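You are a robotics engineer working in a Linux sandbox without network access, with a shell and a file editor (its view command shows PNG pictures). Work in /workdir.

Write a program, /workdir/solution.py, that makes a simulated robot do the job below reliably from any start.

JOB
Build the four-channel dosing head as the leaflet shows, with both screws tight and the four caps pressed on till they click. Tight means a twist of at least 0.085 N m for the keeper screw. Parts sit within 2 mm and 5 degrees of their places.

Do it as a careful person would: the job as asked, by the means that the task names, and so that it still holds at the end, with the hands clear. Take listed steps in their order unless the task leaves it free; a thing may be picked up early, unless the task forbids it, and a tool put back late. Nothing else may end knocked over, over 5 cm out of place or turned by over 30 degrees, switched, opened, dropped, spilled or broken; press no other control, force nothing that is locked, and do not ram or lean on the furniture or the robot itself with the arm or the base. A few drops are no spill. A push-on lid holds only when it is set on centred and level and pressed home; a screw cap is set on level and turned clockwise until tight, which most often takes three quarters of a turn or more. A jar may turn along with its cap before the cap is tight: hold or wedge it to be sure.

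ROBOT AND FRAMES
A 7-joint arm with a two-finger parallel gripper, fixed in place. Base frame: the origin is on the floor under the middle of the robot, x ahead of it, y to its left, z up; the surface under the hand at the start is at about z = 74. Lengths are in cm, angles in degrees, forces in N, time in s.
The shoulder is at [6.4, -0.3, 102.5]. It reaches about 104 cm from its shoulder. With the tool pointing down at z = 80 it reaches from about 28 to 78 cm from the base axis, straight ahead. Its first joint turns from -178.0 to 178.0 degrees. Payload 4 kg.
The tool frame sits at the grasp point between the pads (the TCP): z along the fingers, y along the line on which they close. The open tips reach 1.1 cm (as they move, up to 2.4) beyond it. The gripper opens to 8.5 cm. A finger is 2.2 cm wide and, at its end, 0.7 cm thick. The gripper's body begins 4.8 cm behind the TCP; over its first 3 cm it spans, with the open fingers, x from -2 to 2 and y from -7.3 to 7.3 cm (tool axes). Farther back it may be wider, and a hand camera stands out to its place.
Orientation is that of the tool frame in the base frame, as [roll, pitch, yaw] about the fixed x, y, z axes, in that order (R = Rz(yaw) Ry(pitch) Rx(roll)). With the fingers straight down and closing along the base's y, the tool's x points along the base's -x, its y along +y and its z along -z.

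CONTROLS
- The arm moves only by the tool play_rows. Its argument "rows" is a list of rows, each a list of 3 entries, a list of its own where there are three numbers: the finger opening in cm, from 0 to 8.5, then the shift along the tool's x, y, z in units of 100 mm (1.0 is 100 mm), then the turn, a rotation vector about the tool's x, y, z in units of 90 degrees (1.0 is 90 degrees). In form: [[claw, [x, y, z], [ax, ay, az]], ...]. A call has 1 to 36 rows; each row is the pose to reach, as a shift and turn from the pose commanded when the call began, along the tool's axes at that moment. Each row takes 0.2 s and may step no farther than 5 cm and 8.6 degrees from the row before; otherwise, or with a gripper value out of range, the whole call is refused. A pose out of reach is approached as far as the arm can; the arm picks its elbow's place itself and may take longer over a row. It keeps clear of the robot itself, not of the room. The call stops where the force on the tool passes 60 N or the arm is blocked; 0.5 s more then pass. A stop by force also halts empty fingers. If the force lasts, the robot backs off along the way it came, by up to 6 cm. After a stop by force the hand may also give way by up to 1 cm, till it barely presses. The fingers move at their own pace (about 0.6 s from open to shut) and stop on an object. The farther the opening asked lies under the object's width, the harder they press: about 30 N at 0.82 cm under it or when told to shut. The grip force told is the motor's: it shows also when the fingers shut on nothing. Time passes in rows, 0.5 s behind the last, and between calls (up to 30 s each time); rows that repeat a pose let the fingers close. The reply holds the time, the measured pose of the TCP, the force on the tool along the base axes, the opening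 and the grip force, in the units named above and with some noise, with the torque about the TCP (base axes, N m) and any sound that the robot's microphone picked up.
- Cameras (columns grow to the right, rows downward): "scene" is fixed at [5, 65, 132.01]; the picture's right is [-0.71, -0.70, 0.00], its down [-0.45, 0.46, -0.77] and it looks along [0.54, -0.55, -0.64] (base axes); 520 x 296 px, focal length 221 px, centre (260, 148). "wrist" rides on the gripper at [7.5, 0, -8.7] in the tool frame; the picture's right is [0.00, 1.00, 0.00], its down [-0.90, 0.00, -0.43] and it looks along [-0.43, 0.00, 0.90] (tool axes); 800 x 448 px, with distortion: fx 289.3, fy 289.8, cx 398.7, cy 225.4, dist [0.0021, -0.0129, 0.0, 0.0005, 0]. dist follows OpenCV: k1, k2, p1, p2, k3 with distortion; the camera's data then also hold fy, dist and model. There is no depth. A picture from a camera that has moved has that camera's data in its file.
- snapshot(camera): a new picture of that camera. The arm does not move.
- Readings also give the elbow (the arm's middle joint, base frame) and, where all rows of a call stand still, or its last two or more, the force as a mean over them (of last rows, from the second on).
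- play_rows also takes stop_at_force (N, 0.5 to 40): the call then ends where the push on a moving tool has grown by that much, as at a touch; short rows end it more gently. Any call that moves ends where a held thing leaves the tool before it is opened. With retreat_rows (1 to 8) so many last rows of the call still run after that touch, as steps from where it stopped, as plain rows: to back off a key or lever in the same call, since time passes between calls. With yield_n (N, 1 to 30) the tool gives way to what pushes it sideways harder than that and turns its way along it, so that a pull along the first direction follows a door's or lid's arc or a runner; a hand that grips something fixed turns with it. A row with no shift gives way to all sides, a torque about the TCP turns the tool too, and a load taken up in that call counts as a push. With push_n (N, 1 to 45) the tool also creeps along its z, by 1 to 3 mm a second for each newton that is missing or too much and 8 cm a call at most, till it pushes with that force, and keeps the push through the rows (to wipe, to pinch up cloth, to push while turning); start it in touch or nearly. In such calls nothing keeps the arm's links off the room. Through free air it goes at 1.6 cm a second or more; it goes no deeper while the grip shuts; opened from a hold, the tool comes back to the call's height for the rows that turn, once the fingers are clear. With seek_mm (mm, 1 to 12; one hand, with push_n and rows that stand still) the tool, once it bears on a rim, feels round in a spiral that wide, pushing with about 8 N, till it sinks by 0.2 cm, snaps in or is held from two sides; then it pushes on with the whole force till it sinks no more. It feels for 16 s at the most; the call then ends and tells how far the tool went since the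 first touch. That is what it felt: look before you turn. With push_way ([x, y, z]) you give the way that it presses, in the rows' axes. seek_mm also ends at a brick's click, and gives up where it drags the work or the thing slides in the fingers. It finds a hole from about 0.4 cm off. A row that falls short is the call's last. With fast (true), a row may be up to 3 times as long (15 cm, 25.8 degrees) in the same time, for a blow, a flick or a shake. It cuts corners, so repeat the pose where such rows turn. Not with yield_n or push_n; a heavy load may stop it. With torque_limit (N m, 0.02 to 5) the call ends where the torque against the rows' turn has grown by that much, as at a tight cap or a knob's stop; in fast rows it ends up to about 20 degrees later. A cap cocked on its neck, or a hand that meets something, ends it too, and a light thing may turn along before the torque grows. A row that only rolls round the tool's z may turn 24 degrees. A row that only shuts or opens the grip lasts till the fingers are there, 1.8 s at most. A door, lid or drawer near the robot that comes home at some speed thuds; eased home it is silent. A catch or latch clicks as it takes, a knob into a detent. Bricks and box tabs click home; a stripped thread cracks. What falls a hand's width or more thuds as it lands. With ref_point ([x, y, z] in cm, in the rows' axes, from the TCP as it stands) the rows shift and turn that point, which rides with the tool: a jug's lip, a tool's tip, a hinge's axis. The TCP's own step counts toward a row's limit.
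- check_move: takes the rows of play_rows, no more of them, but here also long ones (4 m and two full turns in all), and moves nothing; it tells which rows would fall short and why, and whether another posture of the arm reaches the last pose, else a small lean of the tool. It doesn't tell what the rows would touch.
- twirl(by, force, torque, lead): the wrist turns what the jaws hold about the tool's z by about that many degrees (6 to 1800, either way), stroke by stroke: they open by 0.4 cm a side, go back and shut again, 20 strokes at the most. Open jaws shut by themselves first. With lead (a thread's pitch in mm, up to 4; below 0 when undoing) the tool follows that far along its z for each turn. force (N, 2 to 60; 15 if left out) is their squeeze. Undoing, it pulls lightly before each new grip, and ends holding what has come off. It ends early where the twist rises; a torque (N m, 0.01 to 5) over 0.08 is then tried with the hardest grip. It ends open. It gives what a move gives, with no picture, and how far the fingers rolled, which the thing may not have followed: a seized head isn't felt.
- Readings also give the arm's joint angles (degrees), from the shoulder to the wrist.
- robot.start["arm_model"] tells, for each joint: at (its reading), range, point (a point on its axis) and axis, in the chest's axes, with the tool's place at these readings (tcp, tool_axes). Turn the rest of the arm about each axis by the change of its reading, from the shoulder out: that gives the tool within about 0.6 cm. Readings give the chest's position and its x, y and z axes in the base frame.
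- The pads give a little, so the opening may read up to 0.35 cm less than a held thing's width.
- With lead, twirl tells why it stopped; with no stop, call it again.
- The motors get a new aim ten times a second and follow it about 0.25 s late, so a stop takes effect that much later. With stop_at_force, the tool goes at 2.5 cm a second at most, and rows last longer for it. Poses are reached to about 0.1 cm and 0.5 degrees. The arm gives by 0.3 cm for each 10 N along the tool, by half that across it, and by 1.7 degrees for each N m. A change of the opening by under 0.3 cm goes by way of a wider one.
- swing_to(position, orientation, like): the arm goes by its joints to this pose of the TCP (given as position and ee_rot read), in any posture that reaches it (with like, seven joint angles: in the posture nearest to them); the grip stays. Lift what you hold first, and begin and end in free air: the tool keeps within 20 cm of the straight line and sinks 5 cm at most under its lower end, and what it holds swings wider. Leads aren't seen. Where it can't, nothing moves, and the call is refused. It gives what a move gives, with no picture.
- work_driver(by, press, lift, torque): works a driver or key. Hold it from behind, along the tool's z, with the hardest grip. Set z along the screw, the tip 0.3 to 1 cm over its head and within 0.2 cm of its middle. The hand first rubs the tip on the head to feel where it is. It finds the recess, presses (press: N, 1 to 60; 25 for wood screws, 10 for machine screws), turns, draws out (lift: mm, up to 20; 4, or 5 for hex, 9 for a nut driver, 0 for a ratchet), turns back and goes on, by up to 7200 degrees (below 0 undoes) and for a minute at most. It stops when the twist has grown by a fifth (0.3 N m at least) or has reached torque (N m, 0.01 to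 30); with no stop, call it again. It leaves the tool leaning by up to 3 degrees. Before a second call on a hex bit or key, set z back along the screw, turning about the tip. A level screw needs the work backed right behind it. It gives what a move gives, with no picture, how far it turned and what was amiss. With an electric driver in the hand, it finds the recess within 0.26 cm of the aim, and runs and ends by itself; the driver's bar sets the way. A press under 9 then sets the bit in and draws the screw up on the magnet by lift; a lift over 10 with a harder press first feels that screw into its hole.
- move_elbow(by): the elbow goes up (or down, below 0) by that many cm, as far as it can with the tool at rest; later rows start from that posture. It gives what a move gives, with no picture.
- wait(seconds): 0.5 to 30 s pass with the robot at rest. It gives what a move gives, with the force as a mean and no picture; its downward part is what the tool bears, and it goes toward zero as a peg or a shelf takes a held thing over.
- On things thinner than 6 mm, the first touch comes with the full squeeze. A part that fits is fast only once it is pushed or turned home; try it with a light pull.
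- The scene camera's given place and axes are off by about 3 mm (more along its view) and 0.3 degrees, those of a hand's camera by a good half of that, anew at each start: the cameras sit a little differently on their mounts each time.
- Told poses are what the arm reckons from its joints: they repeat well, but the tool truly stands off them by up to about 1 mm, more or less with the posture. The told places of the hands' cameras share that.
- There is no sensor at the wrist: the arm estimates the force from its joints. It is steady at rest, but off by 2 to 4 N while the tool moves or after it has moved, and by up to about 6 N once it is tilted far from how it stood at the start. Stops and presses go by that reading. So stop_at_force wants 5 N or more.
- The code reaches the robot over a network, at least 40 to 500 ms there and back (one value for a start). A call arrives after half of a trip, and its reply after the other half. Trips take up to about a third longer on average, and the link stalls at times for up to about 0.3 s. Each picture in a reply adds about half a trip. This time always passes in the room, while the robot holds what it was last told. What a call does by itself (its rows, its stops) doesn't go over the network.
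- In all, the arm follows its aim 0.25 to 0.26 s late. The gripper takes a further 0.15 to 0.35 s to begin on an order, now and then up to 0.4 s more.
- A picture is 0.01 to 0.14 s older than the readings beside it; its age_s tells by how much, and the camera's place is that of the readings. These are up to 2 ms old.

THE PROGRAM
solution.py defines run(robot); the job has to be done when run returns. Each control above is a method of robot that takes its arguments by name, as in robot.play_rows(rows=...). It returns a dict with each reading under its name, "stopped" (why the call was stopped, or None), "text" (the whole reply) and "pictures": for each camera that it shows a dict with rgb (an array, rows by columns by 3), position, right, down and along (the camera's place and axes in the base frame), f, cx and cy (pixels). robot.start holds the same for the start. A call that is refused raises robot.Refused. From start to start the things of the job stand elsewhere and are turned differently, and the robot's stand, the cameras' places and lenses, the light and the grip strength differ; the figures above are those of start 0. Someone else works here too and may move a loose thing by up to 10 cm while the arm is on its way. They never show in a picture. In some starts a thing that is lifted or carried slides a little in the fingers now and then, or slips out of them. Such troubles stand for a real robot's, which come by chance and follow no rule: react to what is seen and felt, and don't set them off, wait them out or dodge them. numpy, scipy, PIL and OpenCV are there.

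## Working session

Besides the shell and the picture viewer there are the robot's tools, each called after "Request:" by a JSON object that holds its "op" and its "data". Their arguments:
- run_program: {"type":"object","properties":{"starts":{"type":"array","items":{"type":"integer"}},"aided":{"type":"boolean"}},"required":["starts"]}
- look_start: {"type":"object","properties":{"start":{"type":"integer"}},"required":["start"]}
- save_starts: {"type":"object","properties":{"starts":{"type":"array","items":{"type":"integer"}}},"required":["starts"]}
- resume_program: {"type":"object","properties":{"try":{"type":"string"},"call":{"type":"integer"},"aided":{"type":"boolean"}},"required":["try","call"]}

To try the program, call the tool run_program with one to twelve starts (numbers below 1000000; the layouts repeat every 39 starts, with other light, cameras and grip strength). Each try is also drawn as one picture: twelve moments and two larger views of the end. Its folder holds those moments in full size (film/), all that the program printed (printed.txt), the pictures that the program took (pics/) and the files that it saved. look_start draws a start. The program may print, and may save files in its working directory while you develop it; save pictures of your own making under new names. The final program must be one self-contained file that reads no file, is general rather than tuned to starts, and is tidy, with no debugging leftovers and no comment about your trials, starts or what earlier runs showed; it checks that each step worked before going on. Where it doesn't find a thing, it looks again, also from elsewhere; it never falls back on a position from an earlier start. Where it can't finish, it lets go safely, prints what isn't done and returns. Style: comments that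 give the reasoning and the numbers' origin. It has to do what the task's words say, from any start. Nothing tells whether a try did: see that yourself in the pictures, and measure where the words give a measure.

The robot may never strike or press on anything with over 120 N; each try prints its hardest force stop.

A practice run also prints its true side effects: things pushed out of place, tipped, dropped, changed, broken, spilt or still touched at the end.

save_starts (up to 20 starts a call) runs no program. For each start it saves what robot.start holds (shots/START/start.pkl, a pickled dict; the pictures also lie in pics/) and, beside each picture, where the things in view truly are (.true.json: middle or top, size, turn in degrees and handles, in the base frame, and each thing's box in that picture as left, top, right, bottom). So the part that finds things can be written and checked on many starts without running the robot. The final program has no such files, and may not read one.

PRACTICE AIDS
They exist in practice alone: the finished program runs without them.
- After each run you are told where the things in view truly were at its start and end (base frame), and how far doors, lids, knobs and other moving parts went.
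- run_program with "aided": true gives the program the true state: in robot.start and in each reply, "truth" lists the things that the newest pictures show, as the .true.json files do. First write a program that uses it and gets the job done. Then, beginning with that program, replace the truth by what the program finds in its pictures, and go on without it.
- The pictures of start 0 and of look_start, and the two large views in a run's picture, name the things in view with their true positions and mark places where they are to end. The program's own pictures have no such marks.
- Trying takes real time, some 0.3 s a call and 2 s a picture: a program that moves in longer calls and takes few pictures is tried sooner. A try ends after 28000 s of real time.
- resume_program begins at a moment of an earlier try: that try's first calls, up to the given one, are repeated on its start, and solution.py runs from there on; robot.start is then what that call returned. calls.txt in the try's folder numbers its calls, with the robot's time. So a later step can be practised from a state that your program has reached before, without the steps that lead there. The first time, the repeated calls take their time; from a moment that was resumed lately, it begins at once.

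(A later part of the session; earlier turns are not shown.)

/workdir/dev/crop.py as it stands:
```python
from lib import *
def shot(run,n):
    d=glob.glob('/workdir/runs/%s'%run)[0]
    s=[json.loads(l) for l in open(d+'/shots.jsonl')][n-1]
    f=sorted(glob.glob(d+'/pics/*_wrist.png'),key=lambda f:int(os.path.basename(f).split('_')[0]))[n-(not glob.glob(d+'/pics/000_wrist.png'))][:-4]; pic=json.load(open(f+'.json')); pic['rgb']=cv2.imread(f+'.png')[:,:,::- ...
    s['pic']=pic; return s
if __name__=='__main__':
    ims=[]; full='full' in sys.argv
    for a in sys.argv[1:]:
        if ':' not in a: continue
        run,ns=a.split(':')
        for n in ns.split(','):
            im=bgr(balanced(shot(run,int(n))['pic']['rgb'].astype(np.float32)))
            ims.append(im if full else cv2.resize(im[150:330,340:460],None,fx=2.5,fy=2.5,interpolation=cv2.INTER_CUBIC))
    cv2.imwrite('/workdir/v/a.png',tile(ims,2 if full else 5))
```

```bash
cd /workdir; cat src/g_parts.py src/e_stand.py
```

```text
# ---------------------------------------------------------------- the parts
def on_axis(*depths):
    return [-UP * depth for depth in depths]


class Kind:
    """A kind of part. Its frame lies on top of its head, the piece that is gripped; z is up as it goes in.

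    width    across the grip                      depth   how far down the fingertips go
    floor    how far down they may go at most     length  down to its lowest point
    rest     its height over the bench at first   seat    its height over the beam when it is home
    stroke   how far it goes in"""
    round, long = True, False
    body = ()                          # head and body are lists of convex solids
    along = 2                          # its long axis
    offsets = (0.0,)                   # places along its x where it may be gripped
    pitches = (0, 7, 14, 20, 26, 32)   # how far the hand may lean about the fingers' closing line
    slack = (0.6, 0.6, 0.1, 0, 0, 0)   # how far a sighting may be off, as fit takes it
    reaches = (0.6, 0.3, 0.15)         # and how far its edges are looked for, round by round
    shortfall = 0.55                   # it may be let go this far above its seat, which allows for a slide in the fingers
    top, touch_gap, press = 0.0, 0.0, 6   # its top's height, and the opening and force that it is pressed home with
    # When it has fallen: the slope of its axis on a level floor, the points at which it may be taken, and for
    # the grip that stands it up, the depth at which the pads end and the least lean toward its tip.
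    rise, holds, pinch, least_pitch = 0, (), 0.0, 45
    most_skew = 90                     # how far from square to the fingers it may lie when they close on it
    least_match = 0.45                 # true poses match by 0.52 or more, chance edges by under 0.4

    @property
    def solids(self):
        return list(self.head) + list(self.body)

    def points(self):
        return np.concatenate([filled(solid[::1 + len(solid) // 24], 0.4) for solid in self.solids])

    @property
    def middle(self):
        """The middle of its head."""
        return UP * self.head[0][:, 2].min() / 2

    def core(self):
        """Points well inside its head."""
        return self.middle + 0.8 * (filled(self.head[0][::5], 0.4) - self.middle)

    @property
    def blob(self):
        """The middle of what shows of it in the chart."""
        return self.middle

    def shape(self, view, frame):
        """What it is measured by where it stands."""
        return [(silhouette(view, frame, self.head, self.body), self.tint)]

    def whole_shape(self, view, frame):
        """What it is measured by when it lies anyhow, on anything."""
        return self.shape(view, frame) + [(silhouette(view, frame, self.body, self.head), unlike)] * bool(self.body)

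    def uprights(self, way):
        """The ways it may stand; way is the heading of its lump in the chart."""
        return [spin(way)]

    def lyings(self, way):
        """The ways it may lie on a level floor."""
        return [lying(yaw, self.rise) for yaw in range(0, 360, 6)] + [np.eye(3), FLIP] * (not self.long)

    def leanings(self, way):
        """The ways it may lie on other things."""
        return [lying(yaw, rise) for yaw in range(0, 360, 8) for rise in (-40, -25, -10, 4, 18, 32, 46)]

    def match(self, views, frame, shape):
        """The share of its outline that pictures bear out, where they show its colour; a third of them may be blocked."""
        colour = [materials(view.colour(frame.world(self.core)))[self.material].mean() for view in views]
        shares = [fit([view], frame, shape, [0] * 6, (0.12,))[1] for view in views] * ramp(np.array(colour), 0.1, 0.6)
        return np.sort(shares)[len(views) // 3:].mean()

    def upside_down(self, views, frame):
        return False

    def is_upright(self, part):
        return angle(part.R[:, 2], UP) < 14

    def turned(self, part, rotation):
        """The part turned about the middle of its head."""
        return Frame(part.world(self.middle) - rotation @ part.R @ self.middle, rotation @ part.R)

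    def reversed(self, part):
        return self.turned(part, turn(part.R[:, 0] * 180))

    def settled(self, views, part):
        """Pictures give a slope to 10 degrees only; a part that is so nearly on end stands."""
        for rest in (UP, -UP):
            if angle(part.R[:, 2], rest) < (14 if self.long else 22):
                part = self.turned(part, shortest_turn(part.R[:, 2], rest))
        return part

    def standing(self, chart, points):
        return [Frame(at_height(p, chart.bench.p[2] + self.rest)) for p in points]


class Barrel(Kind):
    long, shortfall, most_skew = True, 1.5, 62
    width, depth, floor, length, rest, seat, stroke = 1.44, 1.2, 1.4, 7.7, 8.1, 1.7, 6.0
    head = (drum(0.72, -1.4, 0), drum(0.9, -1.7, -1.4))   # neck and flange
    body = (drum(0.62, -6.2, -1.7), drum(0.17, -7.7, -6.2))   # the clear tube and the needle
    rise, holds, pinch = 3, on_axis(0.7, 3.0, 5.2), 0.85

    def __init__(self, colour):
        self.material, self.name = colour, colour + " barrel"
        self.tint = {"blue": blueness, "yellow": yellowness}[colour]

    def sightings(self, chart):
        # A barrel's neck is centred 7 cm over the bench, a plunger's collar 6 cm.
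        return self.standing(chart, [p for p in chart.blobs(self.material) if p[2] - chart.bench.p[2] > 6.5])


class Plunger(Kind):
    long, shortfall, most_skew = True, 1.5, 62
    width, depth, floor, length, rest, seat, stroke, top = 1.48, 1.1, 1.2, 6.4, 6.8, 2.9, 5.2, 1.95
    head = (drum(0.75, -1.2, 0),)
    rise, holds, pinch = 4, on_axis(0.6, -1.3, 3.0, 5.8), 1.15

    def __init__(self, colour):
        self.material, self.name = colour, colour + " plunger"
        self.tint, piston = {"blue": (blueness, 0.39), "yellow": (yellowness, 0.26)}[colour]
        self.body = (drum(piston, -6.4, -5.8), drum(piston - 0.05, -5.8, -1.2), drum(0.31, 0, self.top))

    def sightings(self, chart):
        return self.standing(chart, [p for p in chart.blobs(self.material) if 4.5 < p[2] - chart.bench.p[2] <= 6.5])


class Screw(Kind):
    name, material = "screw", "steel"
    width, depth, floor, length, rest, seat, stroke = 1.0, 0.75, 1.0, 2.1, 2.1, 2.0, 1.0
    head, body = (drum(0.5, -0.6, 0),), (drum(0.3, -2.1, -0.6),)
    blob = vec(0, 0, -0.7)
    rise, holds, pinch, least_pitch = 10, on_axis(0.3, 1.3), 0.7, 53

    def shape(self, view, frame):
        return [(rim(0.48, n=32), unwooden)]   # only the head's top: its sides mirror what is around

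    def whole_shape(self, view, frame):
        return [(silhouette(view, frame, self.solids, spacing=1.0), unlike)]

    def leanings(self, way):
        return [lying(yaw, rise) for yaw in range(0, 360, 15) for rise in (-15, 10, 35, 60)]

    def sightings(self, chart):
        return self.standing(chart, [p for p, black in chart.spots("steel", 1.8, 0.5) if black < 0.45])


class Cap(Kind):
    name, material, press = "cap", "black", 12
    width, depth, floor, length, rest, seat, stroke = 1.6, 1.05, 1.3, 1.5, 1.5, 5.4, 1.0
    head = (drum(0.8, -1.5, 0),)
    tint = staticmethod(dull)
    holds, pinch, least_pitch = on_axis(0.75), 0.62, 57
    least_match = 0.65   # the ends of the black rests match by up to 0.5, a cap by 0.85 or more

    def whole_shape(self, view, frame):
        return [(silhouette(view, frame, self.head), unlike)]   # the stand's base is nearly as dark

    def leanings(self, way):
        return [np.eye(3)] + [lying(yaw, rise) for yaw in range(0, 360, 15) for rise in (0, 40)]

    def settled(self, views, part):
        part = super().settled(views, part if part.R[2, 2] > 0 else self.reversed(part))
        return self.reversed(part) if self.upside_down(views, part) else part

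    def upside_down(self, views, frame):
        """Then its bore shows, at about 0.6 of the rim's brightness."""
        if not self.is_upright(frame):
            return False
        shade = [[view.colour(frame.world(rim(r).points)).mean() for r in (0.15, 0.6)] for view in views]
        return np.mean([bore / (face + 1) for bore, face in shade]) < 0.8

    def sightings(self, chart):
        return self.standing(chart, [p for p, black in chart.spots("black", 1.0, 0.8) if black > 0.5])


class Slab(Kind):
    """A long part, gripped across its middle; it may lie aslant on something."""
    round, along, most_skew = False, 0, 15
    offsets = (0.0, -1.5, 1.5, -3.0, 3.0)

    def is_upright(self, part):
        return abs(part.R[2, 1]) < 0.6   # its two faces are alike

    def settled(self, views, part):
        return part

    def lyings(self, way):
        return [spin(way + yaw) @ turn([roll, 0, 0]) for yaw in range(-9, 10, 3) for roll in (0, 90)]

    def leanings(self, way):
        return [spin(way + yaw) @ turn([0, pitch, 0]) @ turn([roll, 0, 0])
                for yaw in (-6, -3, 0, 3, 6) for pitch in range(-48, 49, 6) for roll in (-50, -22, 0, 22, 50)]

    def sightings(self, chart):
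        score, frame = chart.slab(self.material, self.span, self.width, self.levels)
        if score < 0.3:
            return []
        views = [v for v in chart.views if v.sees(frame.p) and unit(v.cam.p - frame.p)[2] > 0.75]
        frame = frame.shifted(-self.middle)
        return [fit(views, frame, self.shape, np.multiply(self.slack, 2), (1.0, 0.6, 0.3))[0]] if views else []


class Plate(Slab):
    name, material, span, levels = "keeper plate", "red", 15.8, (0.3, 0.8, 1.3, 1.8)
    width, depth, floor, length, rest, seat, stroke = 3.0, 0.58, 0.6, 0.6, 0.6, 0.9, 1.4
    head = (block(15.8, 3.0, -0.6, 0, 0.4),)
    slack = (0.6, 0.6, 0.4, 5, 3, 3)
    holds = grid((0, -3, 3, -6.5, 6.5), (0,), (-0.3,))
    touch_gap = 1.8   # the fingertips pass the barrels' necks

    def shape(self, view, frame):
        return [(silhouette(view, frame, self.head), redness), (openings(view, frame, CHANNELS, 0.8, 0.6), redness)]


class Bar(Slab):
    name, material, span, levels = "drive bar", "black", 20.0, (0.7, 1.7)
    width, depth, floor, length, rest, seat, stroke = 2.4, 0.85, 0.92, 1.0, 1.0, 3.9, 3.5
    head = (block(20, 2.4, -1.0, 0, 0.3),)
    slack = (0.6, 0.6, 0.4, 0.5, 3, 3)   # its narrow top tells little of its roll
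    holds = grid((0, -3, 3, -6, 6, -9, 9), (0,), (-0.5,))
    touch_gap = 1.0   # the fingertips pass the plungers' stems

    def shape(self, view, frame):
        return [(rectangle(20, 2.4), greyness), (holes(CHANNELS, 0.4) + holes(RODS, 0.5), greyness)]

    def whole_shape(self, view, frame):
        facing = unit(frame.local(view.cam.p))[2]
        face = 0.0 if facing > 0 else -self.length
        rims = holes(CHANNELS, 0.4, face) + holes(RODS, 0.5, face)
        return [(silhouette(view, frame, self.head), unlike), (rims if abs(facing) > 0.4 else Outline([]), greyness)]


class Driver(Slab):
    name, material, span, levels = "hex driver", "green", 6.0, (10.0,)
    long, along, shortfall, most_skew = True, 2, 1.5, 62
    width, depth, floor, length, rest, stroke = 1.8, 2.8, 3.0, 10.78, 11.1, 3.1
    head = (block(6, 1.8, -2.2, 0, 0.4, 0.4), drum(0.55, -3.2, -2.2))   # handle and hub
    body = (drum(0.23, -10.78, -3.2),)
    tip = vec(0, 0, -10.78)
    tint = staticmethod(greenness)
    offsets, pitches = (0.0,), (0,)
    slack = (0.6, 0.6, 0.1, 0, 0, 3)
    reaches = (1.4, 0.7, 0.3, 0.15)   # it can lean by 4.5 degrees in its holder, which moves the handle by 0.9 cm
    rise, holds, pinch = 0, on_axis(1.1, 2.8, 4.5), 2.0
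    is_upright, settled, leanings = Kind.is_upright, Kind.settled, Kind.leanings

    def tip_shape(self, view, frame):
        return [(silhouette(view, frame, self.body, self.head, 1.0), unlike)]

    def uprights(self, way):
        return [spin(yaw) for yaw in range(0, 180, 6)]

    def lyings(self, way):
        """Flat, on its tip and one end of its handle, or upside down on its handle."""
        return (Kind.lyings(self, way) + [lying(yaw, 18) @ spin(90) for yaw in range(0, 360, 6)]
                + [spin(yaw) @ FLIP for yaw in range(0, 180, 6)])


BARRELS = {colour: Barrel(colour) for colour in ("blue", "yellow")}
PLUNGERS = {colour: Plunger(colour) for colour in ("blue", "yellow")}
PLATE, SCREW, DRIVER, BAR, CAP = Plate(), Screw(), Driver(), Bar(), Cap()
COLOURS = ("blue", "yellow", "yellow", "blue")   # the leaflet: wide syringes outside, narrow ones inside


# ---------------------------------------------------------------- the stand
# Sizes are in cm, measured on the parts. The stand's frame lies in the middle of its beam's top face, x along it.
BEAM_HEIGHT = 9.2                      # over the bench
CHANNELS = (-4.5, -1.5, 1.5, 4.5)
SCREW_HOLES = (-6.9, 6.9)
RODS = (-8.8, 8.8)
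ROD_TOP = 6.4
NOMINAL_BENCH = 74.0                   # from the brief; the touch on the beam replaces it
BASE_HEIGHT, REST_HEIGHT = 1.6, 1.2    # the stand's base; the rests that the plate and the bar come on
BASE = block(21, 11, -BEAM_HEIGHT, BASE_HEIGHT - BEAM_HEIGHT)
GANTRY = ([block(20, 3.6, -3, 0)] + [block(2.6, 3.6, -BEAM_HEIGHT, 0) + [x, 0, 0] for x in (-8.7, 8.7)]
          + [drum(0.4, 0, ROD_TOP, x) for x in RODS])


def spot_stand(view):
    """Find the stand in one picture by its row of four dark holes in a bright beam. Returns (score, frame) or None."""
    level = NOMINAL_BENCH + BEAM_HEIGHT
    top = Map(view, Frame(view.on_level(view.centre - [0, 55], level)), 45, 45, 7)
    inner, outer = top.ring_mean(top.grey, 0, 0.5), top.ring_mean(top.grey, 0.9, 1.35)
    spread = np.sqrt(np.maximum(top.ring_mean(top.grey ** 2, 0.9, 1.35) - outer ** 2, 0))
    darkness = (outer - inner - spread) / (outer + 10) * (top.ring_mean(top.seen, 0, 1.4) > 0.99)
    spots = [p for _, p in top.peaks(darkness, 0.12, 1.0)]
    found = []
    for a, b in itertools.combinations(spots, 2):
        if abs(norm(a - b) - 9) < 0.35 and all(min(norm(p - a - (b - a) * f) for p in spots) < 0.3 for f in (1 / 3, 2 / 3)):
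            frame = Frame((a + b) / 2, spin(heading(b - a)))
            margins = view.colour(frame.world([[x, y, 0] for x in range(-8, 9) for y in (-1.25, 1.25)]))
            found.append((np.percentile(margins.min(1), 20), frame))
    return max((f for f in found if f[0] > 60), key=lambda f: f[0], default=None)


def beam_shape(view, frame):
    return [(rectangle(20, 3.6), bright)]


def base_shape(view, frame):
    return [(silhouette(view, frame, [BASE], GANTRY), unwooden)]


def bare_beam_shape(view, frame):
    return beam_shape(view, frame) + [(holes(CHANNELS, 0.7), bright)]
```

```bash
cd /workdir; cat src/b_view.py src/c_fit.py
```

```text
# ---------------------------------------------------------------- colours
WOOD = vec(170, 132, 90)   # pictures are balanced so that the bench shows this colour


def balanced(rgb):
    """Take out the colour cast and the exposure, going by the wooden bench."""
    red, green, blue = rgb[::4, ::4].reshape(-1, 3).T
    brown = (red > 1.1 * green) & (red < 1.6 * green) & (green > 1.15 * blue) & (green < 1.9 * blue) & (red > 60)
    if brown.sum() < 300:
        return rgb
    return rgb * (WOOD / np.median([red[brown], green[brown], blue[brown]], axis=1)).astype(np.float32)


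def ramp(x, zero, one):
    return np.clip((x - zero) / (one - zero), 0, 1)


def materials(rgb):
    """How far each pixel is of each material, 0 to 1. Colour ratios hold in the shade too; wood has
    log(red / green) = 0.25 and log(green / blue) = 0.38, and the limits lie between it and the paints."""
    red, green, blue = np.moveaxis(np.log(np.maximum(rgb, 0) + 8), -1, 0)
    rg, gb, warmth = red - green, green - blue, red - blue
    plain = ramp(warmth, 0.48, 0.28) * ramp(warmth, -0.5, -0.3) * ramp(np.abs(rg), 0.35, 0.25)
    return {"wood": ramp(warmth, 0.34, 0.44) * ramp(rg, 0.52, 0.42) * ramp(gb, 0.7, 0.6) * ramp(rgb[..., 0], 45, 65),
            "yellow": ramp(gb, 0.55, 1.0) * ramp(rg, 0.55, 0.45) * ramp(rg, -0.1, 0.0) * ramp(rgb[..., 0], 50, 70),
            "blue": ramp(warmth, -0.4, -0.9) * ramp(gb, 0.0, -0.15),
            "red": ramp(rg, 0.48, 0.62) * ramp(gb, 0.5, 0.35) * ramp(rgb[..., 0], 50, 70),
            "green": ramp(rg, -0.15, -0.35) * ramp(gb, 0.05, 0.2),
            "black": np.maximum(plain * ramp(rgb[..., 0], 125, 100), ramp(rgb.max(-1), 60, 45)),
            "steel": plain}


# Tints: measures of a colour that are high on a part and low beside it, for finding its edges.
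def bright(c):
    return c[..., 2]


def dull(c):
    return -c[..., 0]


def unwooden(c):
    """Steel, grey or white against wood; a ratio, so that the edges of shadows do not show."""
    return 100 * (c[..., 2] + 15) / (np.maximum(c[..., 0], 0) + 15)


def greyness(c):
    """The bar's grey top against wood, shadow and black alike."""
    return 2 * c[..., 2] - c[..., 0]


def blueness(c):
    return c[..., 2] - c[..., 0]


def yellowness(c):
    return c[..., 1] - 1.45 * c[..., 2]


def redness(c):
    return c[..., 0] - 1.6 * c[..., 1]


def greenness(c):
    return c[..., 1] - c[..., 0]


def unlike(c):
    """Any colour against that at the outer end of each line; hue counts more than shade, which shadows change."""
    logs = np.log(np.maximum(c, 0) + 30)
    change = logs - logs[..., -1:, :]
    shade = change.mean(-1)
    return 50 * np.tanh(np.hypot(np.linalg.norm(change - shade[..., None], axis=-1) / 0.25, shade / 0.6))


# ---------------------------------------------------------------- pictures
class View:
    """One picture with its camera; fix is the correction of the told camera pose."""

    def __init__(self, picture, fix=None):
        self.rgb = balanced(np.asarray(picture["rgb"], np.float32))
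        axes = np.array([picture["right"], picture["down"], picture["along"]], float).T
        self.told = Frame(picture["position"], Rotation.from_matrix(axes).as_matrix())
        self.cam = self.told @ fix if fix else self.told
        self.focal = vec(picture["f"], picture.get("fy", picture["f"]))
        self.centre = vec(picture["cx"], picture["cy"])
        self.dist = np.array(picture.get("dist", np.zeros(5)), float)
        self.free = np.pad(np.ones(np.array(self.rgb.shape[:2]) - 4, np.uint8), 2)   # 0 where the room is hidden

    def outside(self, solids):
        """The mask of what convex solids (corner points in the base frame) do not cover."""
        mask = np.ones_like(self.free)
        for corners in solids:
            hull = cv2.convexHull(np.rint(self.pixel(corners)).astype(np.int32))
            cv2.fillConvexPoly(mask, hull, 0)
            cv2.polylines(mask, [hull], True, 0, 2)
        return mask

    def hide(self, solids):
        self.free &= self.outside(solids)

    def changes(self, old, level):
        """How far each pixel differs from an earlier picture taken from the same place."""
        rows, cols = np.indices(self.free.shape)
        uv = old.pixel(self.on_level(np.dstack([cols, rows]), level))
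        now, then = (np.log(np.maximum(cv2.GaussianBlur(rgb, (0, 0), 0.7), 0) + 30) for rgb in (self.rgb, old.colour_at(uv)))
        # The pictures may lie a pixel apart, and the exposure may differ.
        then += np.median((now - then)[::8, ::8], axis=(0, 1))
        near = np.ones((3, 3), np.uint8)
        beyond = np.maximum(now - cv2.dilate(then, near), cv2.erode(then, near) - now).max(-1)
        return ramp(beyond, 0.05, 0.13) * self.lookup(old.free, uv, cv2.INTER_NEAREST)

    def pixel(self, points, cam=None):
        q = (cam or self.cam).local(points)
        depth = np.maximum(q[..., 2], 1e-3)
        # Far outside the picture the distortion polynomial folds back; clipping keeps such points outside.
        x, y = np.clip(q[..., 0] / depth, -1.7, 1.7), np.clip(q[..., 1] / depth, -1.1, 1.1)
        k1, k2, p1, p2, k3 = self.dist
        r2 = x * x + y * y
        gain = 1 + r2 * (k1 + r2 * (k2 + r2 * k3))
        bent = np.stack([x * gain + 2 * p1 * x * y + p2 * (r2 + 2 * x * x),
                         y * gain + p1 * (r2 + 2 * y * y) + 2 * p2 * x * y], -1)
        return bent * self.focal + self.centre

    def ray(self, uv):
        K = np.array([[self.focal[0], 0, self.centre[0]], [0, self.focal[1], self.centre[1]], [0, 0, 1]])
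        uv = np.asarray(uv, float)
        xy = cv2.undistortPoints(uv.reshape(-1, 1, 2), K, self.dist).reshape(-1, 2)
        return (np.c_[xy, np.ones(len(xy))] @ self.cam.R.T).reshape(uv.shape[:-1] + (3,))

    def on_level(self, uv, z):
        d = self.ray(uv)
        return self.cam.p + d * ((z - self.cam.p[2]) / d[..., 2:])

    @staticmethod
    def lookup(image, uv, mode):
        places = uv.reshape(len(uv) if uv.ndim > 2 else 1, -1, 2).astype(np.float32)
        out = cv2.remap(image, places, None, mode, borderMode=cv2.BORDER_CONSTANT, borderValue=0)
        return out.reshape(uv.shape[:-1] + image.shape[2:])

    def colour_at(self, uv):
        return self.lookup(self.rgb, uv, cv2.INTER_CUBIC)

    def free_at(self, uv):
        return self.lookup(self.free, uv, cv2.INTER_NEAREST) > 0

    def colour(self, points):
        return self.colour_at(self.pixel(points))

    def sees(self, points):
        return self.free_at(self.pixel(points))

    def scale(self, point):
        """Pixels per cm at a point."""
        return self.focal[0] / self.cam.local(point)[2]


class Map:
    """A picture redrawn on a plane (a Frame's x-y plane), so that sizes can be given in cm."""

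    def __init__(self, view, plane, half_x, half_y, res):
        self.plane, self.res, self.half = plane, res, vec(half_x, half_y)
        cols, rows = np.meshgrid(np.arange(int(2 * half_x * res) + 1), np.arange(int(2 * half_y * res) + 1))
        self.points = self.world(np.stack([cols, rows], -1))
        self.rgb = np.clip(view.colour(self.points), 0, 255)
        self.seen = view.sees(self.points)
        self.grey = self.rgb.mean(2)

    def world(self, col_row):
        xy = np.asarray(col_row, float) / self.res - self.half
        return self.plane.world(np.concatenate([xy, np.zeros(xy.shape[:-1] + (1,))], -1))

    def ring_mean(self, image, inner, outer):
        n = int(np.ceil(outer * self.res))
        r = np.hypot(*np.mgrid[-n:n + 1, -n:n + 1]) / self.res
        kernel = ((r >= inner) & (r <= outer)).astype(np.float32)
        return cv2.filter2D(image.astype(np.float32), -1, kernel / kernel.sum())

    def peaks(self, score, least, apart, most=60):
        """Local maxima of a score image, best first, as (score, world point)."""
        top = ndimage.maximum_filter(score, size=int(2 * apart * self.res) | 1)
        rows, cols = np.nonzero((score >= top) & (score > least))
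        order = np.argsort(-score[rows, cols])[:most]
        return [(float(score[rows[i], cols[i]]), self.points[rows[i], cols[i]]) for i in order]


# ---------------------------------------------------------------- fitting outlines to pictures
class Outline:
    """Points on a part's edges, in its own frame: rows of place, outward way and the edge's own way."""

    def __init__(self, rows):
        self.rows = np.array(rows, float).reshape(-1, 3, 3)
        self.points, self.normals, self.tangents = self.rows.transpose(1, 0, 2)

    def __add__(self, other):
        return Outline(np.r_[self.rows, other.rows])

    def only(self, keep):
        return Outline(self.rows[keep])


def rim(radius, z=0.0, x=0.0, hole=False, n=24):
    ways = [flat(a) for a in np.arange(n) * 360.0 / n]
    return Outline([[w * radius + [x, 0, z], -w if hole else w, np.cross(UP, w)] for w in ways])


def holes(xs, radius, z=0.0, n=24):
    return Outline([rim(radius, z, x, True, n).rows for x in xs])


def openings(view, frame, xs, radius, thickness):
    """The arcs of a plate's upper and lower hole rims between which a view sees through it."""
    eye, seen = frame.local(view.cam.p), Outline([])
    for x, (z, other) in itertools.product(xs, ((0, -thickness), (-thickness, 0))):
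        ring = rim(radius, z, x, hole=True)
        through = ring.points + (ring.points - eye) * (other - z) / (z - eye[2])
        seen += ring.only(np.hypot(through[:, 0] - x, through[:, 1]) < radius - 0.02)
    return seen


def rectangle(length, width, z=0.0, corner=0.45, step=0.3):
    rows = []
    for side in (-1, 1):
        for x in np.linspace(-length / 2 + corner, length / 2 - corner, int(length / step)):
            rows.append([[x, side * width / 2, z], [0, side, 0], [1, 0, 0]])
        for y in np.linspace(-width / 2 + corner, width / 2 - corner, int(2 * width / step)):
            rows.append([[side * length / 2, y, z], [side, 0, 0], [0, 1, 0]])
    return Outline(rows)


def drum(radius, low, high, x=0.0):
    """Corner points of an upright cylinder."""
    return np.r_[rim(radius, low, x, n=36).points, rim(radius, high, x, n=36).points]


def block(length, width, low, high, corner=0.0, edge=0.0):
    """Corner points of a box; its upright edges are rounded by corner, the level ones by edge."""
    points = []
    for bend in np.radians([0, 30, 60, 90] if edge else [0]):
        inset, drop = edge * (1 - np.cos(bend)), edge * (1 - np.sin(bend))
        for way in map(flat, np.arange(7.5, 360, 15.0)):
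            p = np.sign(way) * [length / 2 - corner, width / 2 - corner, 0] + way * (corner - inset)
            points += [p + UP * (low + drop), p + UP * (high - drop)]
    return np.array(points)


def filled(corners, step):
    """Points all through a convex solid, about step apart."""
    pairs = np.array(list(itertools.combinations(corners, 2)))
    points = np.concatenate([corners] + [pairs[:, 0] * f + pairs[:, 1] * (1 - f) for f in np.linspace(0, 1, 24)])
    return points[np.unique(np.floor(points / step), axis=0, return_index=True)[1]]


def distance_from(solid, points):
    """Signed distance of points from an upright drum (a solid as long as it is wide) or block."""
    middle, half = (solid.max(0) + solid.min(0)) / 2, np.ptp(solid, axis=0) / 2
    out = np.abs(points - middle) - half
    if abs(half[0] - half[1]) < 0.01:
        out = np.c_[np.hypot(*(points - middle)[:, :2].T) - half[0], out[:, 2]]
    return np.linalg.norm(np.maximum(out, 0), axis=1) + np.minimum(out.max(1), 0)


def silhouette(view, frame, solids, hidden_by=(), spacing=2.0):
    """The outer outline that convex solids (corner points in a frame) show, a point every few pixels."""
    eye = frame.local(view.cam.p)
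    shown = [view.pixel(frame.world(s)).astype(np.float32) for s in list(solids) + list(hidden_by)]
    hulls = [cv2.convexHull(uv, returnPoints=False)[:, 0] for uv in shown]
    rows = []
    for i, solid in enumerate(solids):
        ring = np.r_[hulls[i], hulls[i][0]]
        run = np.r_[0, np.cumsum(np.linalg.norm(np.diff(shown[i][ring], axis=0), axis=1))]
        marks = np.arange(spacing / 2, run[-1], max(spacing, run[-1] / 160))
        k = np.searchsorted(run, marks) - 1
        first, tangents = solid[ring[k]], solid[ring[k + 1]] - solid[ring[k]]
        points = first + tangents * ((marks - run[k]) / (run[k + 1] - run[k]))[:, None]
        tangents /= np.linalg.norm(tangents, axis=1, keepdims=True)
        normals = np.cross(tangents, points - eye)
        normals /= np.linalg.norm(normals, axis=1, keepdims=True)
        normals *= np.sign((normals * (points - solid.mean(0))).sum(1))[:, None]
        others = [shown[j][hull] for j, hull in enumerate(hulls) if j != i]
        rows += [row for row, uv in zip(zip(points, normals, tangents), view.pixel(frame.world(points)))
                 if all(cv2.pointPolygonTest(other, tuple(uv), True) < -1 for other in others)]
    return Outline(rows)


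def crossings(view, frame, outline):
    """An outline's pixels, and the outward way across the edge at each."""
    points = frame.world(outline.points)
    uv = view.pixel(points)
    along = view.pixel(points + 0.01 * outline.tangents @ frame.R.T) - uv
    across = along[:, ::-1] * [1, -1] / np.maximum(np.linalg.norm(along, axis=1, keepdims=True), 1e-9)
    return uv, across * np.sign(((view.pixel(points + 0.01 * outline.normals @ frame.R.T) - uv) * across).sum(1))[:, None]


def search(views, frames, shifts, shape):
    """Shift each frame to where its outline shows most contrast; returns these poses, the best first."""
    found = []
    for frame in frames:
        score = np.zeros(len(shifts))
        for view in views:
            moves = (view.pixel(frame.p + shifts) - view.pixel(frame.p))[:, None, None]
            for outline, tint in shape(view, frame):
                if len(outline.rows):
                    uv, across = (a[::2, None] for a in crossings(view, frame, outline))
                    pairs = uv + across * [[-2.0], [2.0]] + moves   # two pixels within and without
                    fall = -np.diff(tint(view.colour_at(pairs)))[..., 0]
                    score += ((np.clip(fall / 35, -0.5, 1) - 0.3) * view.free_at(pairs).all(-1)).sum(1)
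        found.append((score.max(), frame.shifted(shifts[score.argmax()])))
    return [frame for _, frame in sorted(found, key=lambda pair: -pair[0])]


def trace(view, frame, outline, tint, reach):
    """Find each outline point's edge within reach (cm): where tint(colour) falls fastest going outward.

    Returns which points are in clear view, which have an edge, those edges' pixels and their outward normals."""
    uv, across = crossings(view, frame, outline)
    step = 0.35   # pixels
    n = int(reach * view.scale(frame.world(outline.points.mean(0))) / step) + 5
    line = uv[:, None] + across[:, None] * (np.arange(-n, n + 1) * step)[:, None]
    fall = -ndimage.gaussian_filter1d(tint(view.colour_at(line)), 1.5, axis=1, order=1, mode="nearest")
    fall *= ndimage.minimum_filter1d(view.free_at(line), 5, axis=1)
    best = fall[:, 4:-4].argmax(1) + 4
    before, peak, after = (fall[np.arange(len(best)), best + k] for k in (-1, 0, 1))
    shift = np.clip((before - after) / np.minimum(2 * (before - 2 * peak + after), -1e-6), -1, 1)
    # A fall of one grey level a step is a contrast of about seven levels, well over the pictures' grain.
    clear = view.free_at(line[:, n - 4:n + 5]).all(1)
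    found = clear & (peak > 1.0) & (peak >= before) & (peak >= after)
    edge = uv + across * ((best - n + shift) * step)[:, None]
    return clear, found, edge[found], across[found]


def moved(frame, x):
    """A frame shifted by x[:3] (cm) and turned by x[3:6] (degrees), in its own axes."""
    return frame @ Frame(x[:3], turn(x[3:6]))


def fit(views, frame, shape, slack, reaches=(0.4, 0.2, 0.1), mount_slack=(0,) * 6, swell=0.3):
    """Move a frame till a part's edges lie on those in the pictures.

    shape(view, frame) lists (outline, tint) pairs. slack is how far each of the frame's six freedoms is
    expected to be off (0 holds it); with mount_slack the views' cameras are corrected too.
    Returns the frame and the share of visible edge points that agree with it."""
    cams = [view.cam for view in views]
    # Blur shifts an edge toward its dark side by a part of a pixel, so each outline may swell (pixels).
    slack = np.r_[slack, mount_slack, [swell] * len(shape(views[0], frame))]
    free = np.nonzero(slack)[0]
    x = np.zeros(len(slack))
    for reach in reaches:
        now = moved(frame, x)
        sets, visible = [], 0
        for view, cam in zip(views, cams):
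            for k, (outline, tint) in enumerate(shape(view, now)):
                if len(outline.rows):
                    clear, found, uv, across = trace(view, now, outline, tint, reach)
                    sets.append((view, cam, k, outline.points[found], uv, across))
                    visible += clear.sum()
        if sum(len(s[3]) for s in sets) < 8:
            return frame, 0.0

        def misses(y):
            x[free] = y * slack[free]
            pose, mount = moved(frame, x), Frame(x[6:9], turn(x[9:12]))
            return np.concatenate([((v.pixel(pose.world(p), cam @ mount) - uv) * n).sum(1) + x[12 + k]
                                   for v, cam, k, p, uv, n in sets])

        y = x[free] / slack[free]
        for soft in (reach * views[0].scale(frame.p) / 3, 0.4):
            y = robust_solve(misses, y, max(soft, 0.4))
        agree = (np.abs(misses(y)) < 0.8).sum() / visible
        for view, cam in zip(views, cams):
            view.cam = moved(cam, x[6:12])
    return moved(frame, x), float(agree)


def robust_solve(misses, y, soft, rounds=5):
    """Gauss-Newton on pixel misses with Cauchy weights; y is in units of its expected size."""
    for _ in range(rounds):
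        r = misses(y)
        J = np.array([misses(y + 1e-3 * e) - r for e in np.eye(len(y))]).T / 1e-3
        w = 1 / (1 + (r / soft) ** 2)
        y = y - np.linalg.solve(J.T @ (J * w[:, None]) + np.eye(len(y)), J.T @ (w * r) + y)
    return y
```

```bash
cd /workdir; cat src/a_geom.py src/d_hand.py
```

```text
"""Builds the four-channel dosing head in the leaflet's order: barrels, keeper plate, screws, plungers, drive bar, caps.

The hand camera finds the stand, charts the bench and measures each part from close by before it is taken. Every
part is felt into its place, pressed home and checked by its height; the screws are checked by twist and height.
A part that has slipped or been moved is looked for again and, if it lies, set upright.

Lengths are in cm, angles in degrees, forces in N."""
import collections
import functools
import itertools

import cv2
import numpy as np
from scipy import ndimage
from scipy.spatial.transform import Rotation

# ---------------------------------------------------------------- geometry
UP = np.array([0.0, 0.0, 1.0])
FLIP = np.diag([1.0, -1.0, -1.0])   # tool pointing down, its x along the base's x


def vec(*v):
    return np.array(v, float)


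def norm(v):
    return float(np.linalg.norm(v))


def unit(v):
    return np.asarray(v, float) / norm(v)


def wrap(angle):
    return (angle + 180.0) % 360.0 - 180.0


def turn(rotvec):
    """Rotation matrix of a rotation vector in degrees."""
    return Rotation.from_rotvec(rotvec, degrees=True).as_matrix()


def rotvec(R):
    return Rotation.from_matrix(R).as_rotvec(degrees=True)


def spin(yaw):
    return turn([0.0, 0.0, yaw])


def heading(v):
    return float(np.degrees(np.arctan2(v[1], v[0])))


def flat(yaw):
    """Level unit vector with this heading."""
    return vec(np.cos(np.radians(yaw)), np.sin(np.radians(yaw)), 0.0)


def at_height(p, z):
    return vec(p[0], p[1], z)


def angle(a, b):
    return float(np.degrees(np.arctan2(norm(np.cross(a, b)), np.dot(a, b))))


def shortest_turn(a, b):
    """The smallest rotation that takes direction a to direction b."""
    axis = np.cross(a, b)
    if norm(axis) < 1e-9:
        return np.eye(3)
    return turn(unit(axis) * angle(a, b))


def tool_down(yaw, pitch=0.0):
    """Fingers down and closing level, the camera's side toward yaw, the tips leaning that way by pitch."""
    return spin(yaw) @ FLIP @ turn([0.0, pitch, 0.0])


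def lying(yaw, rise=0.0):
    """A part on its side: its top toward yaw and raised by rise, its x level."""
    return spin(yaw + 90) @ turn([90 - rise, 0.0, 0.0])


def grid(*ranges):
    return np.array(list(itertools.product(*ranges)), float)


def yaw_and_lean(R):
    """Split a tool orientation into a lean (level rotation vector) applied after a plain tool_down(yaw)."""
    lean = shortest_turn(-UP, R[:, 2])
    return heading((lean.T @ R)[:, 0]), rotvec(lean)


class Frame:
    """A rigid pose: place p, axes R."""

    def __init__(self, p, R=None):
        self.p = np.array(p, float)
        self.R = np.eye(3) if R is None else np.array(R, float)

    def __matmul__(self, other):
        return Frame(self.p + self.R @ other.p, self.R @ other.R)

    def inverse(self):
        return Frame(-self.R.T @ self.p, self.R.T)

    def world(self, local):
        return np.asarray(local, float) @ self.R.T + self.p

    def local(self, world):
        return (np.asarray(world, float) - self.p) @ self.R

    def shifted(self, by):
        return Frame(self.p + by, self.R)

    @property
    def yaw(self):
        return heading(self.R[:, 0])


# ---------------------------------------------------------------- the arm and its hand
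CAMERA = vec(7.5, 0.0, -8.7)                   # its place in the tool frame
UPPER_ARM, FOREARM, WRIST = 42.1, 31.4, 31.0   # from the arm model: shoulder-elbow, elbow-wrist, wrist-TCP
WIDE_OPEN = 8.5
HALF_PAD = 1.1                                 # half a finger's width


class Trouble(Exception):
    """A step went wrong in a way that another attempt may put right."""


class Blocked(Trouble):
    """The arm did not get where it was sent."""


class Unfinished(Exception):
    """A step cannot be done."""


def link_angle(gap):
    """The fingers swing on links 5.7 cm long, which hang straight at an opening of 1.2 cm."""
    return np.arcsin((min(gap, WIDE_OPEN) / 2 - 0.6) / 5.7)


def tip_reach(gap):
    """How far the fingertips stand beyond the TCP: from 2.4 cm shut to 1.1 cm open."""
    return 5.7 * np.cos(link_angle(gap)) - 3.3


def hand_solids(gap):
    """Convex solids (corner points in the tool frame) round pads, fingers, links and palm, as the camera shows them."""
    y, z, crank = gap / 2, tip_reach(gap), 0.58 - link_angle(gap)
    joints = [(y + 2.57, z - 5.1), (3.06 + 3.17 * np.cos(crank), -8.35 + 3.17 * np.sin(crank))]
    links = [(a + da, b + db) for a, b in joints for da, db in ((0.3, 0.65), (0.7, 0.1))]
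    profiles = [(HALF_PAD, [(y, z), (y + 0.7, z), (y + 0.7, z - 3.8), (y, z - 3.8)]),
                (1.0, [(y + 0.6, z - 0.9), (y + 1.25, z - 0.9), (y + 1.3, z - 4.0), (y + 0.6, z - 4.0)]),
                (1.3, [(y + 0.1, z - 3.6), (y + 1.5, z - 3.4), (0.9, -6.5), (3.0, -9.0)] + links),
                (2.0, [(0.0, -4.8), (y + 2.2, -4.8), (4.6, -7.8), (0.0, -7.8)])]
    return [np.array([[x, side * y, z] for x in (-half, half) for y, z in profile])
            for half, profile in profiles for side in (-1, 1)]


@functools.lru_cache(maxsize=None)
def finger_points(gap):
    return np.concatenate([filled(solid, 0.6) for solid in hand_solids(gap)[:4]])


@functools.lru_cache(maxsize=None)
def body_points(gap):
    """Points all over the hand behind its fingers: knuckles, palm, camera, camera module and wrist."""
    boxes = [grid((5.2, 9.8), (-2.3, 2.3), (-6.6, -11.0)), grid((4.5, 10.0), (-4.5, 4.5), (-13.0, -18.0))]
    return np.concatenate([filled(solid, 1.3) for solid in hand_solids(gap)[4:] + boxes]
                          + [rim(3.9 if z > -14 else 4.6, z, n=16).points for z in range(-8, -38, -2)])


def hand_points(gap):
    return np.r_[finger_points(round(gap, 1)), body_points(round(gap, 1))]


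def camera_at(eye, yaw, pitch=0.0):
    R = tool_down(yaw, pitch)
    return Frame(eye - R @ CAMERA, R)


def straight(start, goal, step):
    """Poses along a straight line, as far apart as rows may be (8.6 degrees) or step."""
    twist = rotvec(start.R.T @ goal.R)
    n = int(np.ceil(max(norm(goal.p - start.p) / step, norm(twist) / 7.5, 1)))
    return [Frame(start.p + (goal.p - start.p) * k / n, start.R @ turn(twist * k / n)) for k in range(1, n + 1)]


class Hand:
    def __init__(self, robot):
        self.robot, self.reply = robot, robot.start
        self.shoulder = robot.start["chest position"] + vec(robot.start["arm_model"]["point"][0][0], 0, 0)
        self.opening = WIDE_OPEN
        self.holding = self.clicked = False
        self.fix = None   # how the camera truly sits on its mount

    @property
    def pose(self):
        return Frame(self.reply["position"], Rotation.from_euler("xyz", self.reply["ee_rot"], degrees=True).as_matrix())

    @property
    def gap(self):
        return self.reply["finger_gap"]

    def call(self, control, **arguments):
        """Use a control. Returns why it was cut short, or None."""
        try:
            self.reply = getattr(self.robot, control)(**arguments)
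        except self.robot.Refused as refusal:
            raise Trouble("%s was refused: %s" % (control, refusal))
        stopped = self.reply["stopped"]
        self.clicked |= "snap" in self.reply["text"]
        if self.holding and "left the tool" in (stopped or ""):
            self.reply = self.robot.wait(seconds=1.0)   # emptied fingers need a moment to shut
        if self.holding and self.gap < 0.15:
            self.holding = False
            raise Trouble("the part slipped out of the fingers")
        return stopped

    def look(self):
        view = View(self.robot.snapshot(camera="wrist")["pictures"]["wrist"], self.fix)
        view.hide([self.pose.world(solid) for solid in hand_solids(self.gap)])
        return view

    def bearing(self, p):
        return heading(p - self.shoulder)

    def posture(self, pose):
        """The seven joint angles for a pose with the elbow straight up, or None if the elbow would be near a stop."""
        wrist = pose.world([0, 0, -WRIST]) - self.shoulder
        span, out = norm(wrist), flat(heading(wrist))
        if not 28 < span < 71.5:
            return None
        rise = np.arcsin(wrist[2] / span)
        upper, lower = (rise + side * np.arccos((span ** 2 + a ** 2 - b ** 2) / (2 * span * a))
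                        for side, a, b in ((1, UPPER_ARM, FOREARM), (-1, FOREARM, UPPER_ARM)))
        forearm, left = out * np.cos(lower) + UP * np.sin(lower), np.cross(UP, out)
        x, _, z = pose.R.T
        hinge = np.cross(forearm, z)
        return [heading(wrist), 90 - np.degrees(upper), 0.0, np.degrees(upper - lower),
                heading([hinge @ left, -z @ left]), angle(forearm, z), heading([x @ np.cross(z, hinge), x @ hinge])]

    def reaches(self, pose, roll=160):
        """Whether the arm gets there with its wrist joints clear of their stops (117 and 175) and of lying in line."""
        q = self.posture(pose)
        return q is not None and abs(q[4]) < 100 and 20 < q[5] < 108 and abs(q[6]) <= roll

    def within_reach(self, pose):
        """The pose, its fingers leaned outward (or inward) just as far as the arm needs to get there."""
        axis = np.cross(flat(self.bearing(pose.p)), UP)
        leaned = (Frame(pose.p, turn(axis * lean * side) @ pose.R) for lean in range(0, 45, 4) for side in (1, -1))
        return next((q for q in leaned if self.reaches(q, 180)), pose)

    def arc(self, start, goal):
        """Poses from start to goal round the shoulder, along which the wrist never rolls through its stop."""
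        def polar(pose, roll):
            yaw, lean = yaw_and_lean(pose.R)
            bearing = self.bearing(pose.p)
            twist = roll + wrap(yaw - bearing - roll)
            return np.r_[norm((pose.p - self.shoulder)[:2]), bearing, pose.p[2], twist, spin(-bearing) @ lean]

        def pose_at(c):
            return Frame(at_height(self.shoulder + c[0] * flat(c[1]), c[2]), turn(spin(c[1]) @ c[4:]) @ tool_down(c[1] + c[3]))

        a, b = polar(start, self.reply["joint angles"][6]), polar(goal, (self.posture(goal) or [0])[-1])
        fine = [pose_at(a + (b - a) * f) for f in np.linspace(0, 1, 9)]
        rows = max(max(norm(q.p - p.p) / 3.0, norm(rotvec(p.R.T @ q.R)) / 7.5) for p, q in zip(fine, fine[1:]))
        return [pose_at(a + (b - a) * f) for f in np.linspace(0, 1, int(np.ceil(8 * rows)) + 2)]

    def play(self, poses, **options):
        """Go through poses, one row each. Returns why the call was cut short, or None."""
        here = self.pose
        rows = [[self.opening, (here.local(q.p) / 10).tolist(), (rotvec(here.R.T @ q.R) / 90).tolist()] for q in poses]
        return self.call("play_rows", rows=rows, **options)

    def follow(self, poses):
        """Go through free air."""
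        for first in range(0, len(poses), 36):
            batch = poses[first:first + 36]
            stopped = self.play(batch)
            if stopped or norm(self.pose.p - batch[-1].p) > 1.0:
                raise Blocked("a move fell short: %s" % stopped)

    def line(self, goal, step=2.5):
        self.follow(straight(self.pose, goal, step) + [goal])

    def rise(self, by, step=2.0):
        self.line(self.pose.shifted(UP * by), step)

    def feel(self, way, step, force):
        """Move by way till something pushes back with force; returns whether it did.

        A stop comes 0.25 s late and the arm gives 0.3 cm for 10 N, so each 0.1 cm of step adds 4 N."""
        poses = straight(self.pose, self.pose.shifted(way), step)
        return any(self.play(poses[first:first + 36], stop_at_force=force) for first in range(0, len(poses), 36))

    def land(self, goal, point, tolerance=0.05):
        """Come down on a pose so that a point of the tool is within tolerance of its place, sideways.

        Friction in the joints leaves up to 1 mm, the same each time for the same approach; so it is repeated."""
        lead = UP + 0.25 * np.cross(UP, flat(self.bearing(goal.p)))
        aim = goal
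        for _ in range(3):
            self.follow(straight(self.pose, aim.shifted(lead), 2.0) + [aim.shifted(lead * f) for f in (1, 0.7, 0.4, 0.15, 0, 0)])
            error = goal.world(point) - self.pose.world(point)
            if norm(error[:2]) < tolerance:
                break
            aim = Frame(self.pose.p + 0.6 * error, self.pose.R)

    def straighten(self, goal):
        """Swing by the joints to a pose, with the elbow straight up."""
        angles = Rotation.from_matrix(goal.R).as_euler("xyz", degrees=True)
        self.call("swing_to", position=goal.p.tolist(), orientation=angles.tolist(), like=list(map(float, self.posture(goal))))

    def open(self, opening):
        self.opening, self.holding = opening, False
        self.play([self.pose] * 3)

    def grip(self):
        """Shut the fingers with their full force. Returns whether they hold something."""
        self.open(0.0)
        self.holding = self.gap > 0.2
        return self.holding
```

```bash
cd /workdir/dev; cat t41.py; cat t42.py; cat off.py; cat res.py; cat state.sh
```

```text
from off import *
import re
def sh1(v,f): return [(silhouette(v,f,BAR.head),unlike),(openings(v,f,RODS,0.5,1.0),unlike)]
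def sh2(v,f): return [(silhouette(v,f,BAR.head),unlike),(holes(CHANNELS,0.4,-0.05)+holes(RODS,0.5,-0.05),unlike)]
def sh3(v,f): return [(silhouette(v,f,BAR.head),unlike),(openings(v,f,RODS,0.5,1.0)+openings(v,f,CHANNELS,0.37,1.0),unlike)]
R=[]
for f in sorted(glob.glob('../runs/02[78]_*/log.txt')+glob.glob('../runs/032_*/log.txt')):
    run=f.split('/')[2]; T=open(f).read()
    if '== mount drive bar' not in T: continue
    L=T.split('== mount drive bar')[1].split('\n')[:9]
    if any('TROUBLE' in l for l in L[:7]): continue
    g=[l for l in L if ' gripped ' in l][0]; h=[float(x) for x in re.findall(r'-?\d+\.\d*',g)][1:4]
    s=[l for l in L if ' stand ' in l][0]; n=int(re.search(r' p(\d+)',s).group(1)); sn=[float(x) for x in re.findall(r'-?\d+\.\d*',s)]
    d=float(re.search(r' down (-?[\d.]+)',[l for l in L if ' down ' in l][0]).group(1))
    st=eval(os.popen('sh state.sh '+run).read()); fix=Frame(st[2],turn(st[3]))
    v=mkview(shot(run,n),fix); F=v.hand@Frame(h,FLIP); s='%s %5.2f'%(run[9:],d)
    for sh in (sh1,sh3):
        p,a=fit([v],F,sh,(.3,.2,.15,0,3,1),(.4,.2,.1)); s+='  | %.2f %5.2f %5.2f %5.2f  %5.2f %5.2f'%(a,*F.local(p.p),*rotvec(F.R.T@p.R)[1:])
    print(s)
from off import *
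b=state('032_start121',130,'drive bar'); vs=[b.view(n) for n in (152,153,154)]
for lift in (0,2.4,3.0):
    place=b.seat(0,BAR.seat).world(BAR.blob)+UP*lift
    for v in vs: v.hide([s for s in b.on_stand(GANTRY+b.mounted) if s[:,2].max()>place[2]+1])
    m,p=b.recognise(BAR,vs,place,b.stand.yaw); print(lift,m,b.stand.local(p.p),rotvec(b.stand.R.T@p.R),np.array([f[0] for f in b.families]))
    vs=[b.view(n) for n in (152,153,154)]
from crop import *
def dbg(*a): print('   ',*a)
def truth(*a,**k): pass
def alltruth(*a): pass
import lib; lib.dbg=dbg; lib.truth=truth; lib.alltruth=alltruth
class Fake:
    Refused=KeyError
    start={'chest position':np.array([0,0,102.49]),'arm_model':{'point':[[6.0,0,0]]},'position':[40,20,110],'ee_rot':[180,0,0],'finger_gap':8.5,'joint angles':[0]*7}
def state(run,last,upto):
    """Build as at the survey whose last picture is last, with the steps before upto mounted."""
    st=eval(os.popen('sh state.sh '+run).read())
    b=Build(Fake); b.stand=Frame(st[0],spin(st[1])); b.bench=b.stand.shifted(-UP*BEAM_HEIGHT); b.hand.fix=Frame(st[2],turn(st[3]))
    for w,f in b.steps():
        if w==upto: break
        if getattr(f,'func',None)==b.mount:
            kind,x=f.args; solids=[s+[x,0,kind.seat] for s in kind.solids]; b.mounted+=solids; b.add_to_stand(solids)
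    b.view=lambda n: mkview(shot(run,n),b.hand.fix)
    b.chart=Chart([b.view(n) for n in range(last-7,last+1)],b.bench,b.on_stand(GANTRY+b.mounted))
    return b

def restore(robot,state,done):
    """A Build as it is after so many steps."""
    b=Build(robot); steps=b.steps()
    b.stand=Frame(state[0],spin(state[1])); b.bench=b.stand.shifted(-UP*BEAM_HEIGHT); b.hand.fix=Frame(state[2],turn(state[3]))
    b.hand.opening=b.hand.gap
    k=[w for w,_ in steps].index(done)
    for w,f in steps[:k]:
        if getattr(f,'func',None)==b.mount:
            kind,x=f.args; solids=[s+[x,0,kind.seat] for s in kind.solids]; b.mounted+=solids; b.add_to_stand(solids)
    return b,[steps[1]]+steps[k:]
def run(robot):
    robot=Spy(robot)
    b,steps=restore(robot,STATE,FROM)
    try:
        for w,f in steps:
            f()
            if w==TILL: break
    except Unfinished as r: dbg("GAVE UP",r)
    b.persist(b.withdraw)
grep -m1 STATE /workdir/runs/$1/log.txt | sed 's/.*STATE //; s/\]\] .*/]]/; s/ //g'
```

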